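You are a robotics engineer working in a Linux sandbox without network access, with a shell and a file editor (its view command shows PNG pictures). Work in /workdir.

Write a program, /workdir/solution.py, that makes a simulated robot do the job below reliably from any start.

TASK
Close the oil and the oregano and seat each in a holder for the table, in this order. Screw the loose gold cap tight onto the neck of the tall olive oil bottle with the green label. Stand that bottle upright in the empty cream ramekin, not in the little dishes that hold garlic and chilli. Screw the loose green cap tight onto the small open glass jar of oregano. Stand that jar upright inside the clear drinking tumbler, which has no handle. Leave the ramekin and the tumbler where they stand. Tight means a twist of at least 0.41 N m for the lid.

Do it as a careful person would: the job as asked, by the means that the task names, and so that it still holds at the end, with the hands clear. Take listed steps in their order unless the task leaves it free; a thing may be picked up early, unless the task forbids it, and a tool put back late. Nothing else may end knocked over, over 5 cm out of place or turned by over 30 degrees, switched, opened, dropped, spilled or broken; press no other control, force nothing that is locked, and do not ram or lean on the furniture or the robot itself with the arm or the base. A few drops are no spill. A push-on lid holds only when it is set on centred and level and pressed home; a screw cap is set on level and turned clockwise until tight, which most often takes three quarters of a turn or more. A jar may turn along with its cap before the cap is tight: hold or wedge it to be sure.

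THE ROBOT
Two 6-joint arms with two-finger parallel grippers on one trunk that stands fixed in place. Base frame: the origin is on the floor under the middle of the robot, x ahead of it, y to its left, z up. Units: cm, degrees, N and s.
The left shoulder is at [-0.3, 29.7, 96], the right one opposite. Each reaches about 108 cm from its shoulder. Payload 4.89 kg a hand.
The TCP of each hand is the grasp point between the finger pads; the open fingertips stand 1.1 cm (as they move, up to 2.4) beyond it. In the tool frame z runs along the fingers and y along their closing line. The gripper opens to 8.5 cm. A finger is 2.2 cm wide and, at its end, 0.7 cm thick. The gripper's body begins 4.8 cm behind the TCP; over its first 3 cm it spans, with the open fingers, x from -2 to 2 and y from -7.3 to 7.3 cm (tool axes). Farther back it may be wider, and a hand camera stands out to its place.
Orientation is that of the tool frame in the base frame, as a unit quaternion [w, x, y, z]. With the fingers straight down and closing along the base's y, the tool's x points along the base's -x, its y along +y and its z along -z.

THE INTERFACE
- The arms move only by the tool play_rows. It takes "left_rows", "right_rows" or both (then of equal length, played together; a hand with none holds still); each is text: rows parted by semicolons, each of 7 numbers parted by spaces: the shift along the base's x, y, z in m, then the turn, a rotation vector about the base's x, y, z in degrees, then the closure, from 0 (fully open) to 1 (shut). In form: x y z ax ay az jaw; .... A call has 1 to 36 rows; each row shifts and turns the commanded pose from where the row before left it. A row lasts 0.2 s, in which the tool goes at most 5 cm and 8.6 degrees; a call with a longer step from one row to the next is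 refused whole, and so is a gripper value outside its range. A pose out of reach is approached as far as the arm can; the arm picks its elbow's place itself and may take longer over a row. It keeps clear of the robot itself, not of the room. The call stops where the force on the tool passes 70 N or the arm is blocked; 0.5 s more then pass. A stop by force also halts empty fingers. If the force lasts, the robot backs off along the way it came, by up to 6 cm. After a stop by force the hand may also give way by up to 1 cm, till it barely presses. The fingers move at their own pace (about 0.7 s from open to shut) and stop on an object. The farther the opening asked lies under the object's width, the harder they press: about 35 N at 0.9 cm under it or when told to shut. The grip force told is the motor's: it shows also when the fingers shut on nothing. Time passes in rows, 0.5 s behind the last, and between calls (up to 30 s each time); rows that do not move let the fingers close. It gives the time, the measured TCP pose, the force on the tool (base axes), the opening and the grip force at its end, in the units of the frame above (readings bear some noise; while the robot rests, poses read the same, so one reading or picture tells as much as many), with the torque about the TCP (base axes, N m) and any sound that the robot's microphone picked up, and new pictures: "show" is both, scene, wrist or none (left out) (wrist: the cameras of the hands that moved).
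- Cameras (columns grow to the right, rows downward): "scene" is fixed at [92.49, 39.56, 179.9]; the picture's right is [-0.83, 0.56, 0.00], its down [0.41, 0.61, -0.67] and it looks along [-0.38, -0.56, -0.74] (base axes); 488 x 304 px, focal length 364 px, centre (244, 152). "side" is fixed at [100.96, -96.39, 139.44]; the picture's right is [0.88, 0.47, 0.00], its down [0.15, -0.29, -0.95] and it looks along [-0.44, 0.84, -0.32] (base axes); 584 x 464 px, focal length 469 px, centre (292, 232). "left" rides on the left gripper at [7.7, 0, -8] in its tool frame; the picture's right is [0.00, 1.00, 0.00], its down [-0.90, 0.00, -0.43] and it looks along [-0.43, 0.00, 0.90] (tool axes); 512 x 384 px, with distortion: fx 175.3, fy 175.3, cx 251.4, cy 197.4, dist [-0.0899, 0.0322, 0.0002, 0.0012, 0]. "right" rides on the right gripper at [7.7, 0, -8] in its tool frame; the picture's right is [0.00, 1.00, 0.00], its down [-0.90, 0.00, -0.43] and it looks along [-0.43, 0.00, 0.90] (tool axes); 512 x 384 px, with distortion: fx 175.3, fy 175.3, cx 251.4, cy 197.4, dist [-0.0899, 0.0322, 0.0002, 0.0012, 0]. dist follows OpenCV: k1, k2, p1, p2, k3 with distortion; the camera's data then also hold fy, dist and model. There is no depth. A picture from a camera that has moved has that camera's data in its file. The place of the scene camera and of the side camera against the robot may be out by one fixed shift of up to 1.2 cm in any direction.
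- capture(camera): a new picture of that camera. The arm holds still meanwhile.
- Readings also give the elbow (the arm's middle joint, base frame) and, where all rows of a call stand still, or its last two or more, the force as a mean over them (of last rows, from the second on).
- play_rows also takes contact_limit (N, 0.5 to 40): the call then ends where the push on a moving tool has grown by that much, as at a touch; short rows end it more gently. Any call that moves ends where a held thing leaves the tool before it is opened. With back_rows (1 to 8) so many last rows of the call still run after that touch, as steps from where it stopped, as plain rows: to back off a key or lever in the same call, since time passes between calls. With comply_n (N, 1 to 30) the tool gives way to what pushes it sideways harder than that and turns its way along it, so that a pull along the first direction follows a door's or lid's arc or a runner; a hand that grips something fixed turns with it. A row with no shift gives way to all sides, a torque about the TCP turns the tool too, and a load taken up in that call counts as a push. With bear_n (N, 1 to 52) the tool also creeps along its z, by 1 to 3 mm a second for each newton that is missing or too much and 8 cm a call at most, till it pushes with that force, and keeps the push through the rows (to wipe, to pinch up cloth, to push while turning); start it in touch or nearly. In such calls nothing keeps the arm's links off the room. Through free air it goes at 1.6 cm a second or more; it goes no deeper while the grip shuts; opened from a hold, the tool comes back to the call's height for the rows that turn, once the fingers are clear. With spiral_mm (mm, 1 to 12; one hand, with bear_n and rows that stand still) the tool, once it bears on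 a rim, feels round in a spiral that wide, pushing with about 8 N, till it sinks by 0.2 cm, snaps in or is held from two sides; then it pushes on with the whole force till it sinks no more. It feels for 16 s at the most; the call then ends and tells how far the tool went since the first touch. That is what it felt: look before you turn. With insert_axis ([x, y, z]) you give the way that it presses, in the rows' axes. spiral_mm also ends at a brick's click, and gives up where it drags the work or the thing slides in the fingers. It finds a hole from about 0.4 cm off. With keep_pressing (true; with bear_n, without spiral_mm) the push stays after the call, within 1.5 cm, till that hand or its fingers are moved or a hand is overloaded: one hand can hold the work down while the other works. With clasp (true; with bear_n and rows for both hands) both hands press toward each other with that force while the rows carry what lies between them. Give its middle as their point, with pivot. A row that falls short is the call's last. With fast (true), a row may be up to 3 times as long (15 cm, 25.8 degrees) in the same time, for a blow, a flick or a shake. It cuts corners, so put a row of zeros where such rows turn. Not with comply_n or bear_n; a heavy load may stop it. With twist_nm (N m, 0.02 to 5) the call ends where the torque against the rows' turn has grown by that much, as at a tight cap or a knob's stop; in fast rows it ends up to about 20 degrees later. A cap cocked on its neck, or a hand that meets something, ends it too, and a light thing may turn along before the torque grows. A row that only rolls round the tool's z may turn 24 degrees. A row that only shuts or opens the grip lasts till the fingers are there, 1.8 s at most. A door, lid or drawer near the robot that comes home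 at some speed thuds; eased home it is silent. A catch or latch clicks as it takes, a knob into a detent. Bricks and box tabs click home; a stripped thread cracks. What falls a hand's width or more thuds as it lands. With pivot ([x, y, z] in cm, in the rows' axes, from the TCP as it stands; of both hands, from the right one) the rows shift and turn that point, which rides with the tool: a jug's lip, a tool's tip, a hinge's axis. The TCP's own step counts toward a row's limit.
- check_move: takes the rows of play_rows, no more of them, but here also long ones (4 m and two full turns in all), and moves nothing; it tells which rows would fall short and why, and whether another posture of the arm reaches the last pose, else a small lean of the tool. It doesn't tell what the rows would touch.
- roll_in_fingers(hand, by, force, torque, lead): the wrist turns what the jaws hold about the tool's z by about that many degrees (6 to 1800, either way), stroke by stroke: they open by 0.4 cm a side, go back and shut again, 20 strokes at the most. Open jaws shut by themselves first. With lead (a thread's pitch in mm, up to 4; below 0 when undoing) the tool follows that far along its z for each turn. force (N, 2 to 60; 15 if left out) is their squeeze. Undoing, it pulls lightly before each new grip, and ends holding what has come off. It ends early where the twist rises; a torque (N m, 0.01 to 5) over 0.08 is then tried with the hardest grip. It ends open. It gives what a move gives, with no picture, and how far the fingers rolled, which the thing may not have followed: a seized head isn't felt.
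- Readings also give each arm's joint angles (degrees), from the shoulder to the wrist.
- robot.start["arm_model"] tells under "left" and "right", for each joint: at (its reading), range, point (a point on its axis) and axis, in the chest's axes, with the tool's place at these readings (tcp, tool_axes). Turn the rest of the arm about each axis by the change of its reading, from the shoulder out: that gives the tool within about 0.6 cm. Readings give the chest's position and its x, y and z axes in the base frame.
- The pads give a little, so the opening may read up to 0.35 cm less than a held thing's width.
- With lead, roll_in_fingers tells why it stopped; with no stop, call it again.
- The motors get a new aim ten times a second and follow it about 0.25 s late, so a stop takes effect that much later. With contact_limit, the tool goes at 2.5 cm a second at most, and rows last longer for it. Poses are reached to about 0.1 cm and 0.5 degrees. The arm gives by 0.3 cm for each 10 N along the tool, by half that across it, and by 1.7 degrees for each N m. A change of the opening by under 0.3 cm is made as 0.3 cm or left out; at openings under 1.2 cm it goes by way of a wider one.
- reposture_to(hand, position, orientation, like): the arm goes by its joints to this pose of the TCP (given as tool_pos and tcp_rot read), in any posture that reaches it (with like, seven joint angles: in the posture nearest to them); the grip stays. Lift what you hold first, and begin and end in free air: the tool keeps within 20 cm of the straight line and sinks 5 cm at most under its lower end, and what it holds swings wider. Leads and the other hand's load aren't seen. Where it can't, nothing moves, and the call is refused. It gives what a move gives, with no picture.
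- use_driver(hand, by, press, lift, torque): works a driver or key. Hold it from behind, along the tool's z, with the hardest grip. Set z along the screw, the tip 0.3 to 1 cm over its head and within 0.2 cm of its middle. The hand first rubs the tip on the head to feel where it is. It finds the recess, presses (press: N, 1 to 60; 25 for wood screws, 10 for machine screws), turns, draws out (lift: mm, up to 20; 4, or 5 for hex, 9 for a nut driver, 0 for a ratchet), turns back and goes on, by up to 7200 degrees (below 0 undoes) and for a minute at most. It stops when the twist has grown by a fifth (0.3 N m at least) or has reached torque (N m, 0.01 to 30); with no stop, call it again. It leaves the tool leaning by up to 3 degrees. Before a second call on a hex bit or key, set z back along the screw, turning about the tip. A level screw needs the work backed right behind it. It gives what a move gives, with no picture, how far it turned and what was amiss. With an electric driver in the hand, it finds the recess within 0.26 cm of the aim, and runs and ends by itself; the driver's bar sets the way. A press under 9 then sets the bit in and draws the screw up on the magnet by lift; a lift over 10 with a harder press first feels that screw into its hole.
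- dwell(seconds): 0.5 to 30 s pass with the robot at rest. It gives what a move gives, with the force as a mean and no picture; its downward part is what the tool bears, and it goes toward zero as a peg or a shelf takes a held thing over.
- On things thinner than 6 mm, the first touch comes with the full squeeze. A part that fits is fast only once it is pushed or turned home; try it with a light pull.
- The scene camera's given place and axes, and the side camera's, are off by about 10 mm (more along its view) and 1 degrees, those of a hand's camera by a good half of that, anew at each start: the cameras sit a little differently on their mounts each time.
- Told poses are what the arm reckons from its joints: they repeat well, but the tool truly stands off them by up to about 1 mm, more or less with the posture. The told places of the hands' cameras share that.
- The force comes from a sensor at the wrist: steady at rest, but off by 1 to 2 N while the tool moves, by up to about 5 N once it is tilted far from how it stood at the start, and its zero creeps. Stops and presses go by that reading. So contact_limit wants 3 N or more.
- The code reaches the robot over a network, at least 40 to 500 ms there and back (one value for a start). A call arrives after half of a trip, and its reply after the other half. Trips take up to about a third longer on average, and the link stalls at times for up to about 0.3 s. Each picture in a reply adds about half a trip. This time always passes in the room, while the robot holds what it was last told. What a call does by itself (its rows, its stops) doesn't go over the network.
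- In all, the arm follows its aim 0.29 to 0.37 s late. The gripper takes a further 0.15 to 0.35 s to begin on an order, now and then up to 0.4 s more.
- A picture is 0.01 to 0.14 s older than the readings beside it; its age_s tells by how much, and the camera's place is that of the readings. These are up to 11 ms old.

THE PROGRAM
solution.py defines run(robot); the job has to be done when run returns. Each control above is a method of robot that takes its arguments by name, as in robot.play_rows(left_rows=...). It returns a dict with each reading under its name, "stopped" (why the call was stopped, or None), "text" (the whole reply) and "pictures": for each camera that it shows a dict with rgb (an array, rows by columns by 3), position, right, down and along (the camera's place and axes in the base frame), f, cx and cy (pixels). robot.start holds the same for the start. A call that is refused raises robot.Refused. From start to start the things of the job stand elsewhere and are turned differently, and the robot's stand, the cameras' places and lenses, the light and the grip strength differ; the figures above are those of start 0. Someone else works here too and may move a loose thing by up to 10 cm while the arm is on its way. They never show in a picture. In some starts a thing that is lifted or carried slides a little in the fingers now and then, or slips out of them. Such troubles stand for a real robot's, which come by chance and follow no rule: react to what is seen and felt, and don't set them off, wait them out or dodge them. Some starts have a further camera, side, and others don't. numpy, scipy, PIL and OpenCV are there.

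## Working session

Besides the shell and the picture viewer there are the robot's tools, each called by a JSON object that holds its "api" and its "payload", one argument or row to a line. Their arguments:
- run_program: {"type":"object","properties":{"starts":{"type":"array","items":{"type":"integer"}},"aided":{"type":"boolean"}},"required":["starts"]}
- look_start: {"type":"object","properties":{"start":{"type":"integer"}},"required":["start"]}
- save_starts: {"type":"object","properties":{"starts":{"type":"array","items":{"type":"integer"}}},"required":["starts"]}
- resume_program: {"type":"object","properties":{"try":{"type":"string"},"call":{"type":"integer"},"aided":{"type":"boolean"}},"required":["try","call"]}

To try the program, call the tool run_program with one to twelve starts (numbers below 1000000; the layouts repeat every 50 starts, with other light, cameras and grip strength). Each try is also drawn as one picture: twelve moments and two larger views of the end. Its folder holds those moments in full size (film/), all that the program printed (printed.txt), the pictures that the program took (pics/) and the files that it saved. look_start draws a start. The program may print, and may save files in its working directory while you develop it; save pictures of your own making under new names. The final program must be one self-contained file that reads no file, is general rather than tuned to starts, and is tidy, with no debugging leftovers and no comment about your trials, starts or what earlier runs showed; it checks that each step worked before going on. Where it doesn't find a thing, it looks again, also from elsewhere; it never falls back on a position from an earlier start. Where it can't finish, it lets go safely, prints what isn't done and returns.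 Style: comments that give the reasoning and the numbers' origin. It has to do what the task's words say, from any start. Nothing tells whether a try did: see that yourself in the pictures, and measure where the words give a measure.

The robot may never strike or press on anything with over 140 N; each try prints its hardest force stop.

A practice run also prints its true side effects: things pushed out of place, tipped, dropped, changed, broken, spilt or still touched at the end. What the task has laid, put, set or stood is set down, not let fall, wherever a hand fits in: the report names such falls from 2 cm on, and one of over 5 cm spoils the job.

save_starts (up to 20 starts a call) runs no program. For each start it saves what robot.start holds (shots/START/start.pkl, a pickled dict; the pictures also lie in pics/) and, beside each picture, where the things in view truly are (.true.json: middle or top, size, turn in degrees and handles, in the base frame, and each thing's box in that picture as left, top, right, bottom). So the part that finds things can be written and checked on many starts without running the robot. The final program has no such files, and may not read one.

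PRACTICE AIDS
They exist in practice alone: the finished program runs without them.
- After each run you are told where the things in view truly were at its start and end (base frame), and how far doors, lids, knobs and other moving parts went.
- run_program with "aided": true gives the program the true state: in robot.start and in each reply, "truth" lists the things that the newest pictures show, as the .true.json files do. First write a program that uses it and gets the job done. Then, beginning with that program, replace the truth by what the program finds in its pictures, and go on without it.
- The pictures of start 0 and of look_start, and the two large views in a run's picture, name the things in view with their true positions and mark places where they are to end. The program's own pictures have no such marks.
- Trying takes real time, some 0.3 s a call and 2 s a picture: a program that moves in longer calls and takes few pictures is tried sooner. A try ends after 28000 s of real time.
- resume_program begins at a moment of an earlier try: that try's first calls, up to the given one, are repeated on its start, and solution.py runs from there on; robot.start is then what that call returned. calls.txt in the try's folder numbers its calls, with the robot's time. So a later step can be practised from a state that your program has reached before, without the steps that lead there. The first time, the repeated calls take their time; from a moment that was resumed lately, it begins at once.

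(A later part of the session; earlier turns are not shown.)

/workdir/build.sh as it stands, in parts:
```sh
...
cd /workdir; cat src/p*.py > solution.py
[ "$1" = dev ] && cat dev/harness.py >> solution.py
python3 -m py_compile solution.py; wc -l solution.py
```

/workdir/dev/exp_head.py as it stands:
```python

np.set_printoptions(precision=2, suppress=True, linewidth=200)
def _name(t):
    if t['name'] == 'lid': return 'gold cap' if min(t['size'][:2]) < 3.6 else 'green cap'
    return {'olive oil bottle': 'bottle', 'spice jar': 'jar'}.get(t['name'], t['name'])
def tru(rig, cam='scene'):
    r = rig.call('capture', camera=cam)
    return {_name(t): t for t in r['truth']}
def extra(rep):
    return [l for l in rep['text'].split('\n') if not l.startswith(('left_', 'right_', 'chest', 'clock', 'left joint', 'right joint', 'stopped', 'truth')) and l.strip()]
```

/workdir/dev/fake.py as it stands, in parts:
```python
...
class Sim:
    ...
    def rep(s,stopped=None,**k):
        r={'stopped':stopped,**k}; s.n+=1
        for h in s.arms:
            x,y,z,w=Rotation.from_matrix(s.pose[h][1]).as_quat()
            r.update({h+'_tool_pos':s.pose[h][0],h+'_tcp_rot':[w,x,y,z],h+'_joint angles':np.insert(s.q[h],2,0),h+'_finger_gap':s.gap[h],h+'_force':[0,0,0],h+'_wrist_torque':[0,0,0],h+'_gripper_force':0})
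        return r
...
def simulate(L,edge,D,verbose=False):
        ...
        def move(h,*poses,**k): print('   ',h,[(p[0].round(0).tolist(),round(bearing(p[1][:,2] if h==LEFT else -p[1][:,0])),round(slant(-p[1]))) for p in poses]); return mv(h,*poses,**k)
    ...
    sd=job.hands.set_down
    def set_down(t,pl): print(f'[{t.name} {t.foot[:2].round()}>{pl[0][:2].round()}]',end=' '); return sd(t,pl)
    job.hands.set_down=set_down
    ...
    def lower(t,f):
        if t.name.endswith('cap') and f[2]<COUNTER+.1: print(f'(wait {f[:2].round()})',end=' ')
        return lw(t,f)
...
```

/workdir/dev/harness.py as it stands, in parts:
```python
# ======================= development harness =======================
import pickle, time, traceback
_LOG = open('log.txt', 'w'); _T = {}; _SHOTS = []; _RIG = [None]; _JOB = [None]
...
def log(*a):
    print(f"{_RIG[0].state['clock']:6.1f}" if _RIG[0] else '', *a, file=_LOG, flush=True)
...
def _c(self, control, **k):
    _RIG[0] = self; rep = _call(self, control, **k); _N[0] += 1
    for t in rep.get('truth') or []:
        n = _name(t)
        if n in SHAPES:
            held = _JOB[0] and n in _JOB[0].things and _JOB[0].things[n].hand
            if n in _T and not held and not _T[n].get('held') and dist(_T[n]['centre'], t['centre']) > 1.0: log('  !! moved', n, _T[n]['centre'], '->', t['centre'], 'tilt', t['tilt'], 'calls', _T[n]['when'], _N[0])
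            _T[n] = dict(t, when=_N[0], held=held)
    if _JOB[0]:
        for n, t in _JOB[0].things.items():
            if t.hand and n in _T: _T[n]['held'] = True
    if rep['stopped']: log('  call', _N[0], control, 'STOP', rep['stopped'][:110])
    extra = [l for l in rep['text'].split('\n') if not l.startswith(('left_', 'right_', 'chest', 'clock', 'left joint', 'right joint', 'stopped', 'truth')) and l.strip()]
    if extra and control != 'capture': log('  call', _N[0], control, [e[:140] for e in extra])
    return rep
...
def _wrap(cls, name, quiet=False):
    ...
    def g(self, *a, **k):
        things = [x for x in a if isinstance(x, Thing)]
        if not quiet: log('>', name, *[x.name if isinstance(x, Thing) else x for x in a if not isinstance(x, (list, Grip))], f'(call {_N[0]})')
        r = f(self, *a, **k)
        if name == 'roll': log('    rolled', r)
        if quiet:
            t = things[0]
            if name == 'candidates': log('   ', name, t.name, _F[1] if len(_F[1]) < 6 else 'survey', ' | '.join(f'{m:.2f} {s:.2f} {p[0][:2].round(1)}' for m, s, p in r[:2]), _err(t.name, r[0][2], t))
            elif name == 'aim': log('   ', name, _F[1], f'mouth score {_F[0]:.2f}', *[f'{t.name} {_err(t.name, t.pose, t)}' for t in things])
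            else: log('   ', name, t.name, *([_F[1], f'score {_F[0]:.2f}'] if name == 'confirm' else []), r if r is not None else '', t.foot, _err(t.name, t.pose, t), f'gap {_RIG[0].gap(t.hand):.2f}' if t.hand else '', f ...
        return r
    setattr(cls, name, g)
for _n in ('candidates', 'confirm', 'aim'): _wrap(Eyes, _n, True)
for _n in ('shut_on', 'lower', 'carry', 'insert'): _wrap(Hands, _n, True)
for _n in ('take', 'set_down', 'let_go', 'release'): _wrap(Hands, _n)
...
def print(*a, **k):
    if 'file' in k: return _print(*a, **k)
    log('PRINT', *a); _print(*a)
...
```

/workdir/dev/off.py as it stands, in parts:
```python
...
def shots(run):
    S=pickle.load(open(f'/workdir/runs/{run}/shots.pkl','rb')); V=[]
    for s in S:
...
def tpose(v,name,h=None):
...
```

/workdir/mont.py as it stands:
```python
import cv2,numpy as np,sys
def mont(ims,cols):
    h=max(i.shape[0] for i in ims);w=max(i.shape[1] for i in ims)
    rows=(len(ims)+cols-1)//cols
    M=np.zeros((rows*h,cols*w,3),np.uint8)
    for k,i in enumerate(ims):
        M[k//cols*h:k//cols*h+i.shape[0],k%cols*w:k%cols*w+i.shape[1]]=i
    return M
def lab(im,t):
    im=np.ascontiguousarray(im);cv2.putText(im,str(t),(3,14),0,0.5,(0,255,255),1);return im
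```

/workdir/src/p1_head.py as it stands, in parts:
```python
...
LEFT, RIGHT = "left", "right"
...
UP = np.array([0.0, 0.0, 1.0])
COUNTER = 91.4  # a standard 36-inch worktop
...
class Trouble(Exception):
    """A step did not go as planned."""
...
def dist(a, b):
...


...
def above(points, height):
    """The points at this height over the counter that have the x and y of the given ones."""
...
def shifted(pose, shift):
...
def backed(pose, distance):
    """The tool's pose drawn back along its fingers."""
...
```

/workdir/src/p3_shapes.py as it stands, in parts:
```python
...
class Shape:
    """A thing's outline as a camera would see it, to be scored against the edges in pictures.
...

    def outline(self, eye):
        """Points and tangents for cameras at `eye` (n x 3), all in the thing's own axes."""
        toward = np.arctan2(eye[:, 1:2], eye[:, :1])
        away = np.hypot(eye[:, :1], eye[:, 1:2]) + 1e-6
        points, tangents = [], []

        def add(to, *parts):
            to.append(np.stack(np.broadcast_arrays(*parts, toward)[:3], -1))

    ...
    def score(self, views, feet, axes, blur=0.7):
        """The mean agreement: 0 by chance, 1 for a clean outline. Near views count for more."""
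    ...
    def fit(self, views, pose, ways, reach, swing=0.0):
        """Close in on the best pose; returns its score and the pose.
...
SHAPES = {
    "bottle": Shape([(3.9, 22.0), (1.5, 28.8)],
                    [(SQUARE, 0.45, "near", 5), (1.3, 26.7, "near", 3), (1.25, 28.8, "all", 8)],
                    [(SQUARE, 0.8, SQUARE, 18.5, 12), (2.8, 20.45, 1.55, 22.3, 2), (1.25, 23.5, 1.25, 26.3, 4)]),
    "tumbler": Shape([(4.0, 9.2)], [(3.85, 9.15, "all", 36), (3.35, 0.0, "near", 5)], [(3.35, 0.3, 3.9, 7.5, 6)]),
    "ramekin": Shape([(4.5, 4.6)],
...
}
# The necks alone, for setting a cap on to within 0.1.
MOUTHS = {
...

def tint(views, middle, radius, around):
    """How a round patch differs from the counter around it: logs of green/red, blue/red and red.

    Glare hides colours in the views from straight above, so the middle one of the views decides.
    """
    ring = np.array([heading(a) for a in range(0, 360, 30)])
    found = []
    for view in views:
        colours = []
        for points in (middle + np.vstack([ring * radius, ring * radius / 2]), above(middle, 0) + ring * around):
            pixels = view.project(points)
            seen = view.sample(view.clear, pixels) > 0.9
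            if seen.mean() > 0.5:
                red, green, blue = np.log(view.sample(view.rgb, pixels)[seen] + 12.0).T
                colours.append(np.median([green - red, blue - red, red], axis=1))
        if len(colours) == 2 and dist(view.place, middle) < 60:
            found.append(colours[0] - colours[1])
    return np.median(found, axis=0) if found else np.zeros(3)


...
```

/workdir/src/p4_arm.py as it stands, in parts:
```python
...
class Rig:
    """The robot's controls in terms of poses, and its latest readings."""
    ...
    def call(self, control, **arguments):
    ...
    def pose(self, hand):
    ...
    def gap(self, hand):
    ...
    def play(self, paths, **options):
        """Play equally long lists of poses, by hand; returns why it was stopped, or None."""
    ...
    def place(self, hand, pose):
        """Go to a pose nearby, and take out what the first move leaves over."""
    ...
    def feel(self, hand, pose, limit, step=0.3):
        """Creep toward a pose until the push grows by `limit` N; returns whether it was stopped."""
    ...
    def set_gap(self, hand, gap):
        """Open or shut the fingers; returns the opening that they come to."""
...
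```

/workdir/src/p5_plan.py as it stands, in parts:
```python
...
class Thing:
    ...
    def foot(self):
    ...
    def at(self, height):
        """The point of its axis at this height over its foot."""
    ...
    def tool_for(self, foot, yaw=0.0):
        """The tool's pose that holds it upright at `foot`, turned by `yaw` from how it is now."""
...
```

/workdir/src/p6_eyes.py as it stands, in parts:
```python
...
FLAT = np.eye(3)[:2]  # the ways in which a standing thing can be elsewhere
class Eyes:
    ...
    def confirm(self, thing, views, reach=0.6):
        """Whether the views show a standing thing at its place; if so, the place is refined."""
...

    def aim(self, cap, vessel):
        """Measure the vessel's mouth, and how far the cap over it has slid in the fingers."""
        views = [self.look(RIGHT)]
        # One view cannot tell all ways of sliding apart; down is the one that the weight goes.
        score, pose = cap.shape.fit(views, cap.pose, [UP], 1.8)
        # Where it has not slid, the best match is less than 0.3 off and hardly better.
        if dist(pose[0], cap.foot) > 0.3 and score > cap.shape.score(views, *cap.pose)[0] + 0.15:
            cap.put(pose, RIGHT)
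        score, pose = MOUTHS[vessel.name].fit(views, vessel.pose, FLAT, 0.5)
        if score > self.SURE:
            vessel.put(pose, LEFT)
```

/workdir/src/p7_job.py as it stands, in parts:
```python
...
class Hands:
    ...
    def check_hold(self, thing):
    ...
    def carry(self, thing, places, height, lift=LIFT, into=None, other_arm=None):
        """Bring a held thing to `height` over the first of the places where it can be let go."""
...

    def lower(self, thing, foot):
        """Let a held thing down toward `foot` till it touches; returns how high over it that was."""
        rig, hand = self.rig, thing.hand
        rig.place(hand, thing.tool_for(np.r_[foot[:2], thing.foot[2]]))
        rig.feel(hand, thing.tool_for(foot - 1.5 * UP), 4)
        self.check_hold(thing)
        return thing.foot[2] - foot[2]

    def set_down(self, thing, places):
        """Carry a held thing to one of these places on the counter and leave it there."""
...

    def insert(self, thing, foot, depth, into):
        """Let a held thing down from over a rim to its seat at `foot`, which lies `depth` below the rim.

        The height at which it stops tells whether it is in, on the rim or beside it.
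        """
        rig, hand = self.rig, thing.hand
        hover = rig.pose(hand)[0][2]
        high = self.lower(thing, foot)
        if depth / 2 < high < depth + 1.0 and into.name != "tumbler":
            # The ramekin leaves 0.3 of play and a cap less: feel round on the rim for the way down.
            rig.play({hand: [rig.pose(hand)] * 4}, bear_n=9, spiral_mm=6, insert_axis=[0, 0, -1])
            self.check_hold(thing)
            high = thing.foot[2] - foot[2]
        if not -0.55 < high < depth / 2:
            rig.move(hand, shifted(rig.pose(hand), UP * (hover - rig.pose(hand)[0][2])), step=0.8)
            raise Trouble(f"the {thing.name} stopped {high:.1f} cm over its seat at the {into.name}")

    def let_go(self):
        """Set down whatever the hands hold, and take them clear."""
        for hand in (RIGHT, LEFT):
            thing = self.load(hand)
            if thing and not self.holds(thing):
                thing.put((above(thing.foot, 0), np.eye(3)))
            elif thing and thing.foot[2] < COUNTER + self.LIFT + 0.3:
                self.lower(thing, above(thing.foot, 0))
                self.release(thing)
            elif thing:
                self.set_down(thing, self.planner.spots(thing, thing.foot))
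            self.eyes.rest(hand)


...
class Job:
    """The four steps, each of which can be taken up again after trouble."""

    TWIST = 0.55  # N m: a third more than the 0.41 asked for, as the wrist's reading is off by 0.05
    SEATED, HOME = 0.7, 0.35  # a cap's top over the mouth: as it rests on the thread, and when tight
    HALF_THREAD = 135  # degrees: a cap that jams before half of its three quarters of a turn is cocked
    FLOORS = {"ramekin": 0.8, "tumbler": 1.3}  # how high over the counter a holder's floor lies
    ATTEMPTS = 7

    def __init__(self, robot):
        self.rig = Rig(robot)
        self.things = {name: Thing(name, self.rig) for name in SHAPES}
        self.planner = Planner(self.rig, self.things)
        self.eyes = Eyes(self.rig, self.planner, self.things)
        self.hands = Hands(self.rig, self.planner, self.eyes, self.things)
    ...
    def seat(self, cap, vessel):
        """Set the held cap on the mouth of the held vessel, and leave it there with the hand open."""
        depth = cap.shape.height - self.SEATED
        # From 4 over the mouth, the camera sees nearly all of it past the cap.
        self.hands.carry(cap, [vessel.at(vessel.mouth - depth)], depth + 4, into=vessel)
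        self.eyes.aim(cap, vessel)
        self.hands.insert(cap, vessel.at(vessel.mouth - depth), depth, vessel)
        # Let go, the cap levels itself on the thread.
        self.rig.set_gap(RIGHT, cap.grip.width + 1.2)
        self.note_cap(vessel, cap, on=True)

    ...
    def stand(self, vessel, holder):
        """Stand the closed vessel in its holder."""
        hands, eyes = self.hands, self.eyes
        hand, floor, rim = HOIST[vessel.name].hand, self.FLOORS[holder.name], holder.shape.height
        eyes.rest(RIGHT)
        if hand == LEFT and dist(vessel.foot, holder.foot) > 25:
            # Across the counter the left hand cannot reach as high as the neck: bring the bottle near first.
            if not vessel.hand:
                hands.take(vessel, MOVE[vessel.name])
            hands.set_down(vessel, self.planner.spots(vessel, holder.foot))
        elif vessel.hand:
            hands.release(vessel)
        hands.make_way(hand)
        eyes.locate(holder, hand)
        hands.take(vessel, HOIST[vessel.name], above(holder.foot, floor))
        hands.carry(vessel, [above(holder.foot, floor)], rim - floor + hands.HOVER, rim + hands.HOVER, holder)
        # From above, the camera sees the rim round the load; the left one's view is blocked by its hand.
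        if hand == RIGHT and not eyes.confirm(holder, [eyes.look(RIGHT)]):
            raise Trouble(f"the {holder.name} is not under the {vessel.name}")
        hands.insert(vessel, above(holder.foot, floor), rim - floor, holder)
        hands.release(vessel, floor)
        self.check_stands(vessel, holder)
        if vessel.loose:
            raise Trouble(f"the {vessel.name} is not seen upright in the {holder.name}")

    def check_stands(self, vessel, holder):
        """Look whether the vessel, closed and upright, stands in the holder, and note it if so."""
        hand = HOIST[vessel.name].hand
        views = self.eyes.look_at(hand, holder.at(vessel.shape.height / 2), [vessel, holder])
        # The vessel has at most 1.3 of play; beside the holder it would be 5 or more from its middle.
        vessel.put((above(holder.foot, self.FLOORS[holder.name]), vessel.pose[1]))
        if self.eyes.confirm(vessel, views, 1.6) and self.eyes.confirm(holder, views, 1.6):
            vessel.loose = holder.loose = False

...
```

```bash
cd /workdir && cat > dev/t9.py <<'E'
exec(open('/workdir/dev/off.py').read())
def front(s): return Shape(s.tiers, [(r, z, "near", n//2 if part=='all' else n) for r, z, part, n in s.rings if part != "far"], s.walls)
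for run in ('012_start0','012_start1','012_start5'):
    V=shots(run); L=open(f'/workdir/runs/{run}/log.txt').read().split('\n')
    import re
    for l in L:
        m=re.search(r'confirm (ramekin|tumbler|bottle|jar) \[([\d, ]+)\]',l)
        if not m: continue
        n=m.group(1); vs=[V[int(i)] for i in m.group(2).split(',')]
        t=[v for v in vs if n in v.truth]
        if not t: continue
        p=tpose(t[0],n); p=(above(p[0],0),np.eye(3))
        h={'bottle':'ramekin','jar':'tumbler'}.get(n,n)
        out=[]
        for s in (SHAPES[h],front(SHAPES[h])):
            sc,q=s.fit(vs,p,FLAT,1.6); out.append(f"{sc:.2f} last {s.score(vs[-1:],*q)[0]:.2f} off {dist(q[0],p[0]):.2f}")
        print(run,m.group(0),'as',h,out)
E
python dev/t9.py; sed -n 150,200p runs/012_start0/log.txt | grep "green cap" | cut -c1-200 | tail -8
```

```text
012_start0 confirm bottle [14, 15, 16] as ramekin ['0.21 last 0.26 off 0.65', '0.32 last 0.30 off 0.97']
012_start0 confirm bottle [20, 21, 22] as ramekin ['0.13 last 0.14 off 1.04', '0.42 last 0.49 off 1.74']
012_start0 confirm bottle [26, 27, 28] as ramekin ['0.16 last 0.06 off 0.49', '0.41 last 0.00 off 0.49']
012_start0 confirm bottle [29, 30] as ramekin ['0.40 last 0.38 off 0.16', '0.81 last 0.76 off 0.16']
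012_start0 confirm ramekin [29, 30] as ramekin ['0.40 last 0.38 off 0.16', '0.81 last 0.76 off 0.16']
012_start0 confirm jar [34, 35, 36] as tumbler ['0.25 last 0.28 off 2.13', '0.27 last 0.25 off 1.95']
012_start0 confirm jar [53, 54, 55] as tumbler ['0.26 last 0.26 off 1.85', '0.30 last 0.28 off 2.01']
012_start0 confirm jar [72, 73, 74] as tumbler ['0.28 last 0.27 off 1.94', '0.31 last 0.41 off 1.96']
012_start1 confirm bottle [12, 13, 14] as ramekin ['0.22 last 0.31 off 1.01', '0.30 last 0.34 off 0.70']
012_start1 confirm bottle [18, 19, 20] as ramekin ['0.22 last 0.22 off 1.00', '0.34 last 0.33 off 0.87']
012_start1 confirm bottle [24, 25, 26] as ramekin ['0.22 last 0.32 off 1.09', '0.30 last 0.19 off 0.72']
012_start1 confirm bottle [27, 28] as ramekin ['0.35 last 0.32 off 0.29', '0.72 last 0.61 off 0.10']
012_start1 confirm ramekin [27, 28] as ramekin ['0.35 last 0.32 off 0.26', '0.72 last 0.61 off 0.16']
012_start1 confirm jar [32, 33, 34] as tumbler ['0.13 last 0.29 off 1.34', '0.13 last 0.28 off 1.36']
012_start1 confirm jar [38, 39, 40] as tumbler ['0.23 last 0.28 off 1.63', '0.28 last 0.43 off 1.80']
012_start1 confirm tumbler [41] as tumbler ['0.72 last 0.72 off 0.18', '0.86 last 0.86 off 0.16']
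012_start1 confirm jar [42, 43] as tumbler ['0.83 last 0.84 off 0.50', '0.80 last 0.83 off 0.50']
012_start1 confirm tumbler [42, 43] as tumbler ['0.83 last 0.84 off 0.25', '0.80 last 0.83 off 0.25']
012_start5 confirm bottle [12, 13, 14] as ramekin ['0.18 last 0.24 off 0.97', '0.36 last 0.48 off 0.89']
012_start5 confirm bottle [33, 34, 35] as ramekin ['0.17 last 0.28 off 0.62', '0.38 last 0.43 off 0.80']
012_start5 confirm bottle [49, 50, 51] as ramekin ['0.12 last 0.23 off 0.81', '0.30 last 0.28 off 0.81']
012_start5 confirm bottle [54, 55, 56] as ramekin ['0.12 last 0.25 off 0.23', '0.35 last 0.00 off 0.26']
012_start5 confirm bottle [57, 58] as ramekin ['0.35 last 0.31 off 0.34', '0.73 last 0.64 off 0.16']
012_start5 confirm ramekin [57, 58] as ramekin ['0.35 last 0.31 off 0.35', '0.73 last 0.64 off 0.14']
012_start5 confirm bottle [59, 60] as ramekin ['0.33 last 0.29 off 0.32', '0.72 last 0.66 off 0.23']
012_start5 confirm ramekin [59, 60] as ramekin ['0.33 last 0.29 off 0.31', '0.72 last 0.66 off 0.22']
 966.2 PRINT Trouble in screwing the green cap onto the jar: there is no free way for the right hand.
1014.4     candidates green cap survey 0.20 0.33 [86.3 61.1] | 0.01 0.30 [ 56.7 -60.4] err [-7.54 89.86 -1.1 ] tilt 0.0/90 (old)
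1028.8     candidates green cap [114, 115] 0.37 0.45 [86.8 62.3] | 0.17 0.36 [86.8 66.4] err [-7.03 91.07 -1.1 ] tilt 0.0/90 (old)
1032.9 PRINT Trouble in screwing the green cap onto the jar: there is no free way for the right hand.
1081.3     candidates green cap survey 0.14 0.38 [86.8 61.2] | -0.03 0.37 [ 72.2 -14.5] err [-7.02 89.96 -1.1 ] tilt 0.0/90 (old)
1091.7 PRINT Trouble in screwing the green cap onto the jar: there is no free way for the right hand.
1098.9 PRINT Not done: screwing the green cap onto the jar; standing the jar in the tumbler
1098.9 truth green cap [93.8, -28.8, 93.4] 90 [90.6, 96.1]
```

```bash
cd /workdir && python - <<'E'
import re
def sub(f,a,b):
    s=open(f).read(); assert s.count(a)==1,(f,a,s.count(a)); open(f,'w').write(s.replace(a,b))
def cut(f,a,b,new=''):
    s=open(f).read(); i=s.index(a); j=s.index(b,i) if b else len(s); open(f,'w').write(s[:i]+new+s[j:])
cut('src/p3_shapes.py','# The necks alone','\n\ndef tint')
sub('src/p3_shapes.py','    def outline(self, eye):','''    def front(self):
        """The part of a holder's outline that a thing standing in it does not hide."""
        rings = [(radius, height, "near", min(count, 12)) for radius, height, part, count in self.rings if part != "far"]
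        return Shape(self.tiers, rings, self.walls)

    def outline(self, eye):''')
cut('src/p6_eyes.py','    def aim(self',None,'''    def sees_round(self, holder, views):
        """Whether the views show a filled holder at its place: its front scores 0.7, by chance up to 0.45."""
        return holder.shape.front().fit(views, holder.pose, FLAT, 1.0)[0] > 0.55
''')
cut('src/p7_job.py','    def lower(self','    def set_down','''    def lower(self, thing, foot):
        """Let a held thing down toward `foot` till it touches; returns how high over it that was."""
        rig, hand = self.rig, thing.hand
        rig.place(hand, thing.tool_for(np.r_[foot[:2], thing.foot[2]]))
        rig.feel(hand, thing.tool_for(foot - 2 * UP), 4)  # a light thing may have slid up by over 1
        self.check_hold(thing)
        return thing.foot[2] - foot[2]

''')
cut('src/p7_job.py','    def insert(self','    def let_go','''    def caught(self, cap):
        """Whether the held cap is over the held neck: then, and only then, a push aside meets force.

        Of the 0.7 from side to side, 0.25 is play, and the two arms resist the rest with 7 N or more.
        """
        rig, forces = self.rig, []
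        middle, across = shifted(rig.pose(RIGHT), 0.1 * UP), rig.pose(LEFT)[1][:, 1]
        for side in (-0.35, 0.35):
            rig.move(RIGHT, shifted(middle, side * across), step=0.4)
            forces.append(across @ rig.state["right_force"])
        rig.move(RIGHT, middle, step=0.4)
        return forces[0] - forces[1] > 3

    def insert(self, thing, foot, into, is_in):
        """Let a held thing down from over a rim to its seat at `foot`; `is_in` tells whether it got past the rim."""
        rig, hand = self.rig, thing.hand
        hover = rig.pose(hand)
        self.lower(thing, foot)
        if is_in():
            return
        # The ramekin leaves 0.3 of play and a cap less: feel round on the rim. The tumbler would tip.
        if into.name != "tumbler":
            rig.play({hand: [rig.pose(hand)] * 4}, bear_n=9, spiral_mm=6, insert_axis=[0, 0, -1])
            self.check_hold(thing)
            # A search that ends in the seat may end leaning on its side.
            rig.move(hand, thing.tool_for(np.r_[foot[:2], thing.foot[2]]), step=0.4)
            if is_in():
                return
        rig.move(hand, hover, step=0.8)
        raise Trouble(f"the {thing.name} stopped on the rim of the {into.name}")

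''')
cut('src/p7_job.py','        depth = cap.shape.height - self.SEATED','        # Let go, the cap','''        hands, depth = self.hands, cap.shape.height - self.SEATED
        hands.carry(cap, [vessel.at(vessel.mouth - depth)], depth + hands.HOVER, into=vessel)
        # The height would not tell: rim and seat are 1.2 apart, and a cap may slide as far in the fingers.
        hands.insert(cap, vessel.at(vessel.mouth - depth), vessel, lambda: hands.caught(cap))
''')
sub('src/p7_job.py','        hands.insert(vessel, above(holder.foot, floor), rim - floor, holder)','        hands.insert(vessel, above(holder.foot, floor), holder, lambda: vessel.foot[2] < COUNTER + (floor + rim) / 2)')
sub('src/p7_job.py','self.eyes.confirm(holder, views, 1.6):','self.eyes.sees_round(holder, views):')
sub('src/p7_job.py','"tumbler": 1.3}','"tumbler": 1.2}')
sub('dev/harness.py',"('candidates', 'confirm', 'aim')","('candidates', 'confirm', 'sees_round')")
sub('dev/harness.py',"if name == 'confirm' else []","if name in ('confirm', 'sees_round') else []")
sub('dev/harness.py',"('shut_on', 'lower', 'carry', 'insert')","('shut_on', 'lower', 'carry', 'insert', 'caught')")
sub('dev/harness.py',"if n in _T and not held and","if n in _T and not held and (not _JOB[0] or n in _JOB[0].things) and")
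sub('dev/harness.py',"    if rep['stopped']: log(","    if sys._getframe(3).f_code.co_name == 'caught': log('       side force', rep['right_force'])\n    if rep['stopped'] and not (sys._getframe(3).f_code.co_name == 'lower' and 'force on the tool changed' in rep['stopped']): log(")
sub('dev/harness.py',"import pickle, time, traceback","import pickle, sys, time, traceback")
E
sed -n 1,200p dev/fake.py | grep -n "force\|aim\|MOUTH" ; ./build.sh dev
```

```text
26:            r.update({h+'_tool_pos':s.pose[h][0],h+'_tcp_rot':[w,x,y,z],h+'_joint angles':np.insert(s.q[h],2,0),h+'_finger_gap':s.gap[h],h+'_force':[0,0,0],h+'_wrist_torque':[0,0,0],h+'_gripper_force':0})
63:    E.survey=survey;E.seek=lambda t,v:0.;E.confirm=lambda t,v,r=0:True;E.aim=lambda t,v:None
1537 solution.py
```

{"api": "run_program", "payload": {
  "starts": [0,2,3,4,5,6],
  "aided": true
}}

```text
start 0: the program ran to its end; ended at 606 s after 200 calls; force stops 0; side effects: none; picture: runs/013_start0/film.png
truly, at the start (base frame, cm): olive oil bottle middle [77.4, 6.1, 105.8], turned 1.0 degrees; ramekin middle [64.8, 12.5, 93.7], turned -22.0 degrees; spice jar middle [72.4, -11.0, 96.4], turned 18.0 degrees; tumbler middle [78.5, -51.4, 96.0], turned 171.0 degrees
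truly, at the end (base frame, cm): olive oil bottle middle [64.8, 12.5, 106.6], turned -18.0 degrees; ramekin middle [64.8, 12.5, 93.7], turned -21.0 degrees; spice jar middle [78.1, -51.6, 97.6], turned 3.0 degrees; tumbler middle [78.5, -51.4, 96.0], turned 171.0 degrees; lid middle [64.8, 12.5, 120.3], turned -16.0 degrees; lid middle [78.1, -51.6, 102.0], turned 124.0 degrees
truly, parts that move: kitchen scale tare button slides from 0 (shut) to 2 (open) mm: -0 at the start, -0 to -0 on the way, -0 at the end; top drawer slides from 0 (shut) to 575 (open) mm: 0 at the start, 0 to 0 on the way, 0 at the end; second drawer slides from 0 (shut) to 575 (open) mm: 0 at the start, 0 to 0 on the way, 0 at the end
Both are closed and stand in their holders.

start 2: the program ran to its end; ended at 728 s after 239 calls; force stops 0; side effects: none; picture: runs/013_start2/film.png
truly, at the start (base frame, cm): olive oil bottle middle [69.1, 10.1, 105.8], turned -22.0 degrees; ramekin middle [86.6, 21.4, 93.7], turned 93.0 degrees; spice jar middle [67.7, -24.6, 96.4], turned 114.0 degrees; tumbler middle [77.0, -26.8, 96.0], turned -4.0 degrees
truly, at the end (base frame, cm): olive oil bottle middle [86.1, 21.7, 106.6], turned -3.0 degrees; ramekin middle [86.2, 21.8, 93.7], turned 92.0 degrees; spice jar middle [76.8, -26.4, 97.6], turned 97.0 degrees; tumbler middle [77.0, -26.8, 96.0], turned -4.0 degrees; lid middle [76.8, -26.4, 102.0], turned 147.0 degrees; lid middle [86.1, 21.7, 120.3], turned 81.0 degrees
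truly, parts that move: top drawer slides from 0 (shut) to 575 (open) mm: 0 at the start, 0 to 0 on the way, 0 at the end; back left burner knob turns from 0 (shut) to 165 (open) degrees: 0 at the start, 0 to 0 on the way, 0 at the end; second drawer slides from 0 (shut) to 575 (open) mm: 0 at the start, 0 to 0 on the way, 0 at the end; kitchen scale tare button slides from 0 (shut) to 2 (open) mm: -0 at the start, -0 to -0 on the way, -0 at the end
Trouble in screwing the gold cap onto the bottle: the gold cap is not where it was seen.
Both are closed and stand in their holders.

start 3: the program ran to its end; ended at 729 s after 301 calls; force stops 0; side effects: none; picture: runs/013_start3/film.png
truly, at the start (base frame, cm): olive oil bottle middle [76.0, 0.7, 105.8], turned -109.0 degrees; ramekin middle [77.2, 45.0, 93.7], turned 170.0 degrees; spice jar middle [82.0, 9.4, 96.4], turned -35.0 degrees; tumbler middle [64.0, -31.1, 96.0], turned 173.0 degrees
truly, at the end (base frame, cm): olive oil bottle middle [77.3, 45.1, 106.6], turned -75.0 degrees; ramekin middle [77.3, 45.1, 93.7], turned 170.0 degrees; spice jar middle [64.0, -31.1, 97.6], turned -34.0 degrees; tumbler middle [64.0, -31.1, 96.0], turned 173.0 degrees; lid middle [77.3, 45.1, 120.3], turned 40.0 degrees; lid middle [64.0, -31.1, 102.0], turned 75.0 degrees
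truly, parts that move: back left burner knob turns from 0 (shut) to 165 (open) degrees: 0 at the start, 0 to 0 on the way, 0 at the end; front left burner knob turns from 0 (shut) to 165 (open) degrees: 0 at the start, 0 to 0 on the way, 0 at the end; oven knob turns from 0 (shut) to 265 (open) degrees: 0 at the start, 0 to 0 on the way, 0 at the end; top drawer slides from 0 (shut) to 575 (open) mm: 0 at the start, 0 to 0 on the way, 0 at the end; second drawer slides from 0 (shut) to 575 (open) mm: 0 at the start, 0 to 0 on the way, 0 at the end; kitchen scale tare button slides from 0 (shut) to 2 (open) mm: -0 at the start, -0 to -0 on the way, -0 at the end
Trouble in screwing the gold cap onto the bottle: the jar is not where it was seen.
Trouble in standing the bottle in the ramekin: the left hand was stopped: stopped in row 2 (left hand): the force on the tool changed by as much as was asked; the commanded pose now lies on the row's line, as far along as the tool got.
Both are closed and stand in their holders.

start 4: the program ran to its end; ended at 628 s after 237 calls; force stops 0; side effects: none; picture: runs/013_start4/film.png
truly, at the start (base frame, cm): olive oil bottle middle [70.9, 1.6, 105.8], turned 177.0 degrees; ramekin middle [72.8, 26.2, 93.7], turned 103.0 degrees; spice jar middle [80.8, -12.2, 96.4], turned 44.0 degrees; tumbler middle [66.2, -16.7, 96.0], turned -174.0 degrees
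truly, at the end (base frame, cm): olive oil bottle middle [72.7, 26.2, 106.6], turned 172.0 degrees; ramekin middle [72.8, 26.2, 93.7], turned 103.0 degrees; spice jar middle [66.0, -16.7, 97.6], turned 26.0 degrees; tumbler middle [66.2, -16.7, 96.0], turned -174.0 degrees; lid middle [72.7, 26.2, 120.4], turned -20.0 degrees; lid middle [66.0, -16.7, 102.0], turned 98.0 degrees
truly, parts that move: back left burner knob turns from 0 (shut) to 165 (open) degrees: 0 at the start, 0 to 0 on the way, 0 at the end; top drawer slides from 0 (shut) to 575 (open) mm: 0 at the start, 0 to 0 on the way, 0 at the end; second drawer slides from 0 (shut) to 575 (open) mm: 0 at the start, 0 to 0 on the way, 0 at the end
Trouble in standing the bottle in the ramekin: there is no free way for the left hand.
Both are closed and stand in their holders.

start 5: the program ran to its end; ended at 712 s after 336 calls; force stops 0; side effects: oil bottle/cap on the floor; oil bottle broken; spilled 303 ml or g; something was spilt; picture: runs/013_start5/film.png
truly, at the start (base frame, cm): olive oil bottle middle [75.6, -7.4, 105.8], turned 51.0 degrees; ramekin middle [72.9, 24.4, 93.7], turned 55.0 degrees; spice jar middle [74.1, -23.7, 96.4], turned 53.0 degrees; tumbler middle [77.0, -33.4, 96.0], turned -13.0 degrees
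truly, at the end (base frame, cm): olive oil bottle middle [741.1, -62.7, -5997.2], turned 80.0 degrees; ramekin middle [72.8, 24.4, 93.7], turned 55.0 degrees; spice jar middle [74.1, -23.7, 96.4], turned 53.0 degrees; tumbler middle [77.0, -33.4, 96.0], turned -13.0 degrees
truly, parts that move: back left burner knob turns from 0 (shut) to 165 (open) degrees: 0 at the start, 0 to 0 on the way, 0 at the end; top drawer slides from 0 (shut) to 575 (open) mm: 0 at the start, 0 to 0 on the way, 0 at the end; second drawer slides from 0 (shut) to 575 (open) mm: 0 at the start, 0 to 0 on the way, 0 at the end; front left burner knob turns from 0 (shut) to 165 (open) degrees: 0 at the start, 0 to 0 on the way, 0 at the end
Trouble in screwing the gold cap onto the bottle: the right hand was stopped: stopped in row 8 (right hand): the held thing left the tool; the commanded pose is now the measured one.
Trouble in standing the bottle in the ramekin: the bottle stopped on the rim of the ramekin.
Trouble in standing the bottle in the ramekin: the bottle is not where it was seen.
Trouble in standing the bottle in the ramekin: the bottle is not where it was seen.
Trouble in standing the bottle in the ramekin: the bottle is not where it was seen.
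Trouble in standing the bottle in the ramekin: the bottle is not where it was seen.
Trouble in standing the bottle in the ramekin: the bottle is not where it was seen.
Not done: standing the bottle in the ramekin; screwing the green cap onto the jar; standing the jar in the tumbler

start 6: the program ran to its end; ended at 601 s after 211 calls; force stops 0; side effects: none; picture: runs/013_start6/film.png
truly, at the start (base frame, cm): olive oil bottle middle [66.8, 13.3, 105.8], turned 61.0 degrees; ramekin middle [74.1, 40.5, 93.7], turned 41.0 degrees; spice jar middle [67.5, -19.7, 96.4], turned -144.0 degrees; tumbler middle [74.1, -39.1, 96.0], turned 150.0 degrees
truly, at the end (base frame, cm): olive oil bottle middle [74.0, 40.5, 106.6], turned 99.0 degrees; ramekin middle [74.1, 40.5, 93.7], turned 41.0 degrees; spice jar middle [73.8, -39.2, 97.6], turned -162.0 degrees; tumbler middle [74.1, -39.1, 96.0], turned 150.0 degrees; lid middle [74.0, 40.5, 120.3], turned 80.0 degrees; lid middle [73.8, -39.2, 102.0], turned 101.0 degrees
truly, parts that move: back left burner knob turns from 0 (shut) to 165 (open) degrees: 0 at the start, 0 to 0 on the way, 0 at the end; top drawer slides from 0 (shut) to 575 (open) mm: 0 at the start, 0 to 0 on the way, 0 at the end; second drawer slides from 0 (shut) to 575 (open) mm: 0 at the start, 0 to 0 on the way, 0 at the end; kitchen scale tare button slides from 0 (shut) to 2 (open) mm: -0 at the start, -0 to -0 on the way, -0 at the end
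Both are closed and stand in their holders.
```

```bash
cd /workdir; cut -c1-220 runs/013_start5/log.txt | grep -v "survey 0" | sed -n 22,85p
```

```text
 195.7     carry gold cap  [ 58.06 -19.04  92.26] err [ 0.06  0.06 -0.04] tilt 0.2/1 gap 3.24 F [0.2, -0.2, 0.5] T [-0.01, 0.08, 0.03]
 197.3     lower gold cap -0.02880786425748738 [ 58.12 -19.05  91.37] err [ 0.12  0.05 -0.03] tilt 0.2/1 gap 3.24 F [-0.4, -0.8, 1.9] T [0.09, 0.01, 0.04]
 197.3 > take bottle (call 89)
 204.4     candidates bottle [33, 34] 0.72 0.72 [ 70.7 -12.9] | 0.57 0.57 [ 71.6 -14.4] err [-0.16  0.18  0.  ] tilt 0.0/0 yaw 2
 206.6     confirm bottle [33, 34, 35] score 0.71 True [ 70.82 -13.    91.4 ] err [-0.08  0.1   0.  ] tilt 0.0/0 yaw -3  
 217.1     shut_on bottle  [ 70.81 -13.02  91.4 ] err [-0.09  0.08  0.  ] tilt 0.0/0 yaw -3 gap 6.17 
 217.1 > seat gold cap bottle (call 101)
 224.1     carry gold cap  [ 70.84 -13.03 122.01] err [ 0.14 -0.02 -0.09] tilt 0.3/1 gap 3.24 F [-0.4, -0.6, 1.5] T [0.08, 0.0, 0.02]
 226.6     lower gold cap 1.2496935812428802 [ 70.86 -13.03 120.15] err [ 0.06 -0.02 -0.05] tilt 0.3/1 gap 3.24 F [0.2, -0.3, 2.3] T [0.07, 0.06, 0.02]
 227.9        side force [-0.2, -0.8, 1.1]
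 229.3        side force [-0.8, -0.3, 1.0]
 230.6        side force [-0.4, -0.7, 1.1]
 230.6     caught gold cap False [ 70.83 -13.   120.23] err [ 0.13  0.01 -0.07] tilt 0.3/1 gap 3.24 
 236.4   call 108 play_rows STOP stopped in row 3 (right hand): it sank and bears again, or is held from two sides; the commanded pose is now t
 236.4   call 108 play_rows ['the right tool went since the first touch: [0.12, -0.24, -1.32]']
 238.9        side force [-0.9, -6.4, 0.0]
 240.4        side force [1.6, -0.6, 1.1]
 241.7        side force [0.2, -1.8, 0.5]
 241.7     caught gold cap True [ 70.82 -13.08 118.82] err [ 0.12  0.02 -0.08] tilt 0.1/1 gap 3.24 
 241.7     insert gold cap  [ 70.82 -13.08 118.82] err [ 0.12  0.02 -0.08] tilt 0.1/1 gap 3.24 F [0.2, -1.8, 0.5] T [0.02, -0.03, 0.03]
 243.3 > tighten gold cap bottle (call 113)
 250.1 > roll 720 0.55 (call 117)
 277.9   call 118 roll_in_fingers STOP the twist at the wrist rose to the torque asked for
 277.9   call 118 roll_in_fingers ['fingers rolled: 237.0', 'strokes: 4']
 277.9     rolled (237.0, True)
 281.2   call 120 play_rows STOP stopped in row 5 (right hand): the force on the tool changed by as much as was asked; the commanded pose now l
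 284.6 > stand bottle ramekin (call 122)
 287.4 > set_down bottle (call 123)
 300.3     carry bottle  [76.83 12.51 92.26] err [-0.05  0.03 -0.04] tilt 0.1/0 yaw -4 gap 6.17 F [0.8, -3.3, -2.8] T [0.35, 0.37, 0.4]
 302.1     lower bottle -0.01998269896151328 [76.83 12.51 91.38] err [-0.05  0.03 -0.02] tilt 0.1/0 yaw -4 gap 6.17 F [1.1, -2.9, -0.3] T [0.35, 0.44, 0.34]
 302.1 > release bottle (call 126)
 312.0     candidates ramekin [36, 37] 0.75 0.75 [72.8 24.5] | 0.21 0.21 [83.4 21.7] err [-0.09  0.06  0.  ] tilt 0.0/0
 312.0 > take bottle [72.81 24.46 92.2 ] (call 132)
 320.4     candidates bottle [38, 39] 0.68 0.68 [76.9 12.4] | 0.33 0.33 [79.5 13.7] err [ 0.   -0.12  0.  ] tilt 0.0/0 yaw 3
 323.4     confirm bottle [38, 39, 40] score 0.66 True [76.88 12.44 91.4 ] err [-0.02 -0.06  0.  ] tilt 0.0/0 yaw 2  
 331.6     shut_on bottle  [76.88 12.44 91.4 ] err [-0.02  0.04  0.  ] tilt 0.0/0 yaw 2 gap 2.69 
 336.1     carry bottle  [72.81 24.6  97.88] err [ 0.64 -0.    0.58] tilt 0.4/3 yaw 2 gap 2.69 F [1.4, -4.5, -2.5] T [0.19, 0.38, 0.63]
 340.7     lower bottle 4.20902739758715 [73.1  24.39 96.41] err [0.65 0.02 0.61] tilt 0.6/2 yaw 2 gap 2.69 F [1.4, -4.4, -0.9] T [0.12, 0.19, 0.62]
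 358.0   call 148 play_rows ['the left tool went since the first touch: [0.56, 0.57, -0.18]']
 361.1 PRINT Trouble in standing the bottle in the ramekin: the bottle stopped on the rim of the ramekin.
 361.1 > let_go (call 150)
 361.1 > set_down bottle (call 150)
 364.0     carry bottle  [60.29 24.51 93.4 ] err [0.43 0.08 0.6 ] tilt 0.2/2 yaw 2 gap 2.69 F [1.6, -4.0, -2.4] T [0.23, 0.43, 0.53]
 367.2     lower bottle 0.6725653270245857 [60.37 24.44 92.07] err [0.43 0.07 0.57] tilt 0.2/1 yaw 2 gap 2.69 F [-0.1, -4.0, -0.6] T [0.27, 0.41, 0.56]
 367.2 > release bottle (call 153)
 371.1   !! moved bottle [59.7, 23.8, 105.9] -> [50.4, 23.9, 106.4] tilt 4 calls 154 155
 373.4   !! moved bottle [50.4, 23.9, 106.4] -> [741.1, -62.7, -5997.2] tilt 79 calls 155 156
 373.4   call 156 play_rows ['heard: crash, thud, thud, thud']
 373.4 > survey (call 156)
 421.9     candidates bottle [53, 54] 0.21 0.21 [ 52.1 -40.6] | 0.18 0.18 [ 58.  -38.8] err [-689.02   22.12 6103.  ] tilt 0.0/79 yaw 2
 430.4     candidates bottle [55, 56, 57] 0.15 0.15 [ 50.3 -39. ] | 0.14 0.14 [ 51.1 -48.1] err [-690.77   23.74 6103.  ] tilt 0.0/79 yaw 45
 435.8     candidates bottle [58, 59] 0.36 0.36 [ 68.6 -39. ] | 0.23 0.23 [ 55.8 -63.5] err [-672.5    23.68 6103.  ] tilt 0.0/79 yaw -17
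 435.8 PRINT Trouble in standing the bottle in the ramekin: the bottle is not where it was seen.
 435.8 > let_go (call 191)
 442.1 > survey (call 192)
 491.4     candidates bottle [72, 73] 0.23 0.23 [ 63.3 -54.8] | 0.20 0.20 [ 61.7 -51. ] err [-677.84    7.92 6103.  ] tilt 0.0/79 yaw 9
 499.5     candidates bottle [74, 75, 76] 0.13 0.13 [ 56.9 -54.8] | 0.12 0.12 [ 57.8 -58.7] err [-684.24    7.91 6103.  ] tilt 0.0/79 yaw 8
 504.0     candidates bottle [77, 78] 0.27 0.27 [ 56.2 -62.4] | 0.25 0.25 [ 51.8 -43.4] err [-684.92    0.31 6103.  ] tilt 0.0/79 yaw 11
 504.0 PRINT Trouble in standing the bottle in the ramekin: the bottle is not where it was seen.
 504.0 > let_go (call 227)
 510.0 > survey (call 228)
 556.4     candidates bottle [91, 92] 0.18 0.18 [ 51.3 -57.2] | 0.17 0.17 [ 51.6 -60.1] err [-689.81    5.53 6103.  ] tilt 0.0/79 yaw 38
 564.9     candidates bottle [93, 94, 95] 0.17 0.17 [ 52.4 -44.8] | 0.16 0.16 [ 57.6 -50.6] err [-688.7    17.88 6103.  ] tilt 0.0/79 yaw 17
 568.9     candidates bottle [96, 97] 0.20 0.20 [ 48.1 -54.1] | 0.17 0.17 [ 44.9 -44.6] err [-692.98    8.59 6103.  ] tilt 0.0/79 yaw 43
```

View /workdir/runs/013_start5/film.png

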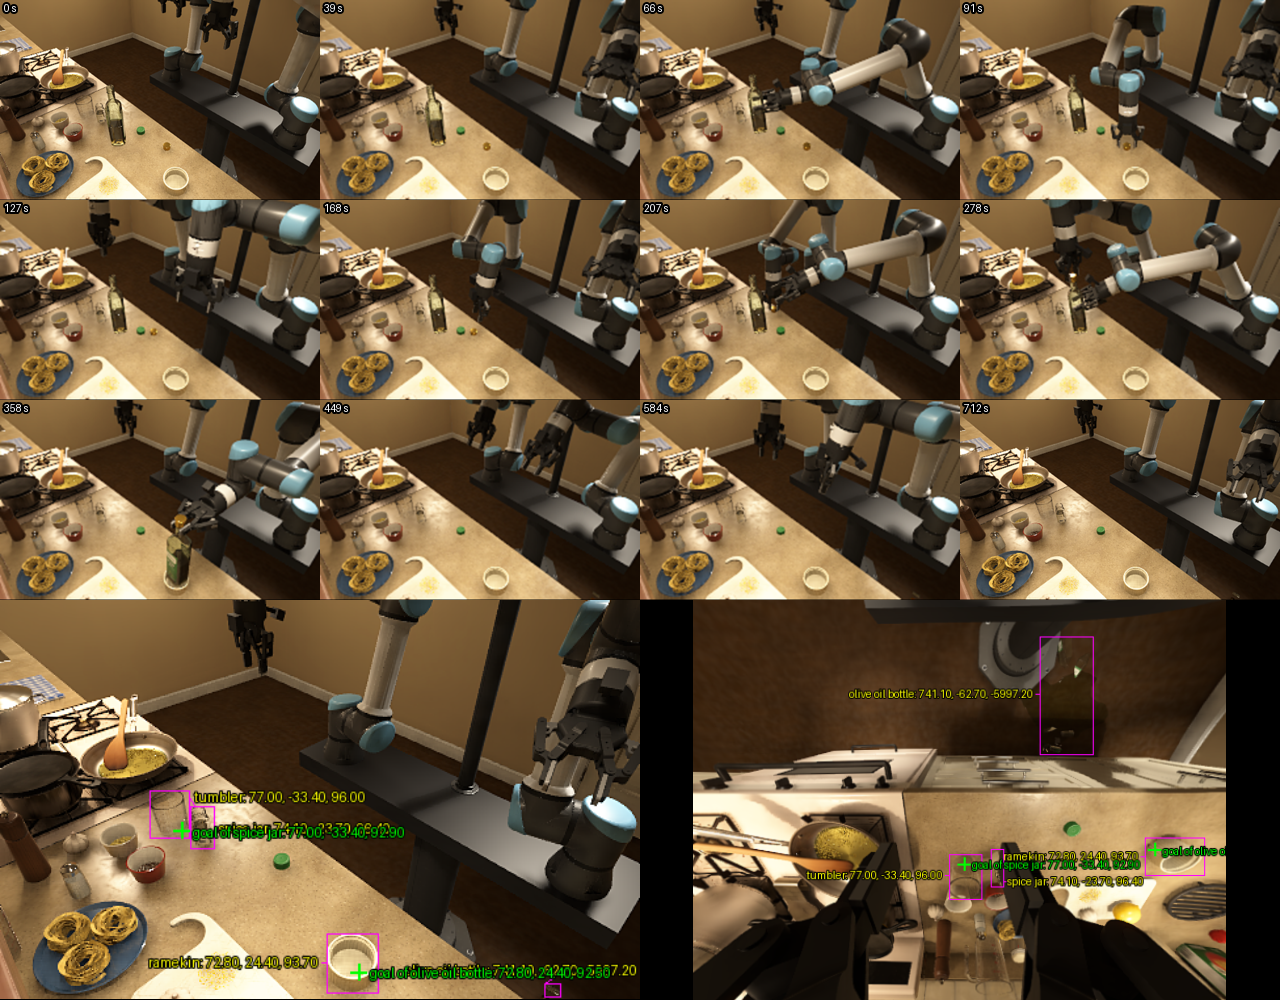

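```bash
cd /workdir && ls runs/013_start5; sed -n 143,158p runs/013_start5/calls.txt | cut -c1-420
```

```text
calls.txt
film
film.png
log.txt
pics
printed.txt
shots.pkl
solution.py
143 333.8 s play_rows
144 336.1 s play_rows
145 337.3 s play_rows
146 338.6 s play_rows
147 340.7 s play_rows
148 358.0 s play_rows
149 359.4 s play_rows
150 361.1 s play_rows
151 364.0 s play_rows
152 365.3 s play_rows
153 367.2 s play_rows
154 368.8 s play_rows
155 371.1 s play_rows
156 373.4 s play_rows
157 377.7 s reposture_to
158 379.9 s play_rows
```

```bash
cd /workdir && cat exp.sh; cat > dev/exp2.py <<'E'
def run(robot):
    rig = Rig(robot); rig.closure[LEFT] = 1
    def show(tag):
        T = tru(rig, 'left'); b = T.get('bottle', {})
        print(tag, 'tcp', rig.pose(LEFT)[0], 'gap', rig.gap(LEFT), 'grip', rig.state['left_gripper_force'], 'F', rig.state['left_force'], 'T', rig.state['left_wrist_torque'], b.get('centre'), b.get('tilt'), T.get('gold cap', {}).get('centre'))
    print(rig.pose(LEFT)[1]); show('held')
    rig.set_gap(LEFT, 5.1); show('opened'); rig.call('capture', camera='scene')
    for i in range(3):
        rig.move(LEFT, backed(rig.pose(LEFT), 0.7), step=0.5); show('back')
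E
./exp.sh exp2
```

```text
#!/bin/sh
cat src/p*.py dev/exp_head.py dev/$1.py > solution.py
```

{"api": "resume_program", "payload": {
  "try": "013_start5",
  "call": 153,
  "aided": true
}}

```text
start 5: the program ran to its end; ended at 374 s after 10 calls; force stops 0; side effects: oil bottle/cap is still touched; picture: runs/014_start5/film.png
truly, at the start (base frame, cm): olive oil bottle middle [75.6, -7.4, 105.8], turned 51.0 degrees; ramekin middle [72.9, 24.4, 93.7], turned 55.0 degrees; spice jar middle [74.1, -23.7, 96.4], turned 53.0 degrees; tumbler middle [77.0, -33.4, 96.0], turned -13.0 degrees
truly, at the end (base frame, cm): olive oil bottle middle [57.2, 23.0, 105.9], turned 87.0 degrees; ramekin middle [72.8, 24.4, 93.7], turned 55.0 degrees; spice jar middle [74.1, -23.7, 96.4], turned 53.0 degrees; tumbler middle [77.0, -33.4, 96.0], turned -13.0 degrees; lid middle [57.5, 23.9, 119.7], turned 28.0 degrees; lid middle [65.0, -5.0, 92.3], turned -90.0 degrees; lemon middle [96.0, 21.0, 95.4], turned -60.0 degrees
truly, parts that move: back left burner knob turns from 0 (shut) to 165 (open) degrees: 0 at the start, 0 to 0 on the way, 0 at the end; top drawer slides from 0 (shut) to 575 (open) mm: 0 at the start, 0 to 0 on the way, 0 at the end; second drawer slides from 0 (shut) to 575 (open) mm: 0 at the start, 0 to 0 on the way, 0 at the end
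[[ 0.07 -0.14  0.99]
 [-0.   -0.99 -0.14]
 [ 1.    0.   -0.07]]
held tcp [ 59.55  24.61 117.55] gap 2.69 grip 34.4 F [-0.1, -4.0, -0.6] T [0.27, 0.41, 0.56] [59.9, 24.4, 105.9] 1 [60.2, 24.5, 119.6]
opened tcp [ 59.58  24.64 117.5 ] gap 5.11 grip 0.0 F [1.2, -3.8, -1.3] T [0.33, 0.33, 0.58] [59.7, 23.8, 105.9] 2 [59.8, 23.3, 119.6]
back tcp [ 58.86  24.76 117.55] gap 5.16 grip 0.1 F [0.8, -3.8, 0.1] T [0.34, 0.43, 0.52] [59.0, 23.3, 105.8] 1 [59.1, 23.5, 119.6]
back tcp [ 58.09  24.83 117.57] gap 5.16 grip 0.1 F [1.7, -2.9, -1.3] T [0.33, 0.34, 0.4] [58.6, 23.3, 105.9] 2 [58.3, 23.6, 119.6]
back tcp [ 57.4   24.95 117.69] gap 5.16 grip 0.1 F [1.6, -3.6, -2.0] T [0.34, 0.3, 0.47] [57.2, 23.0, 105.9] 4 [57.5, 23.9, 119.7]
```

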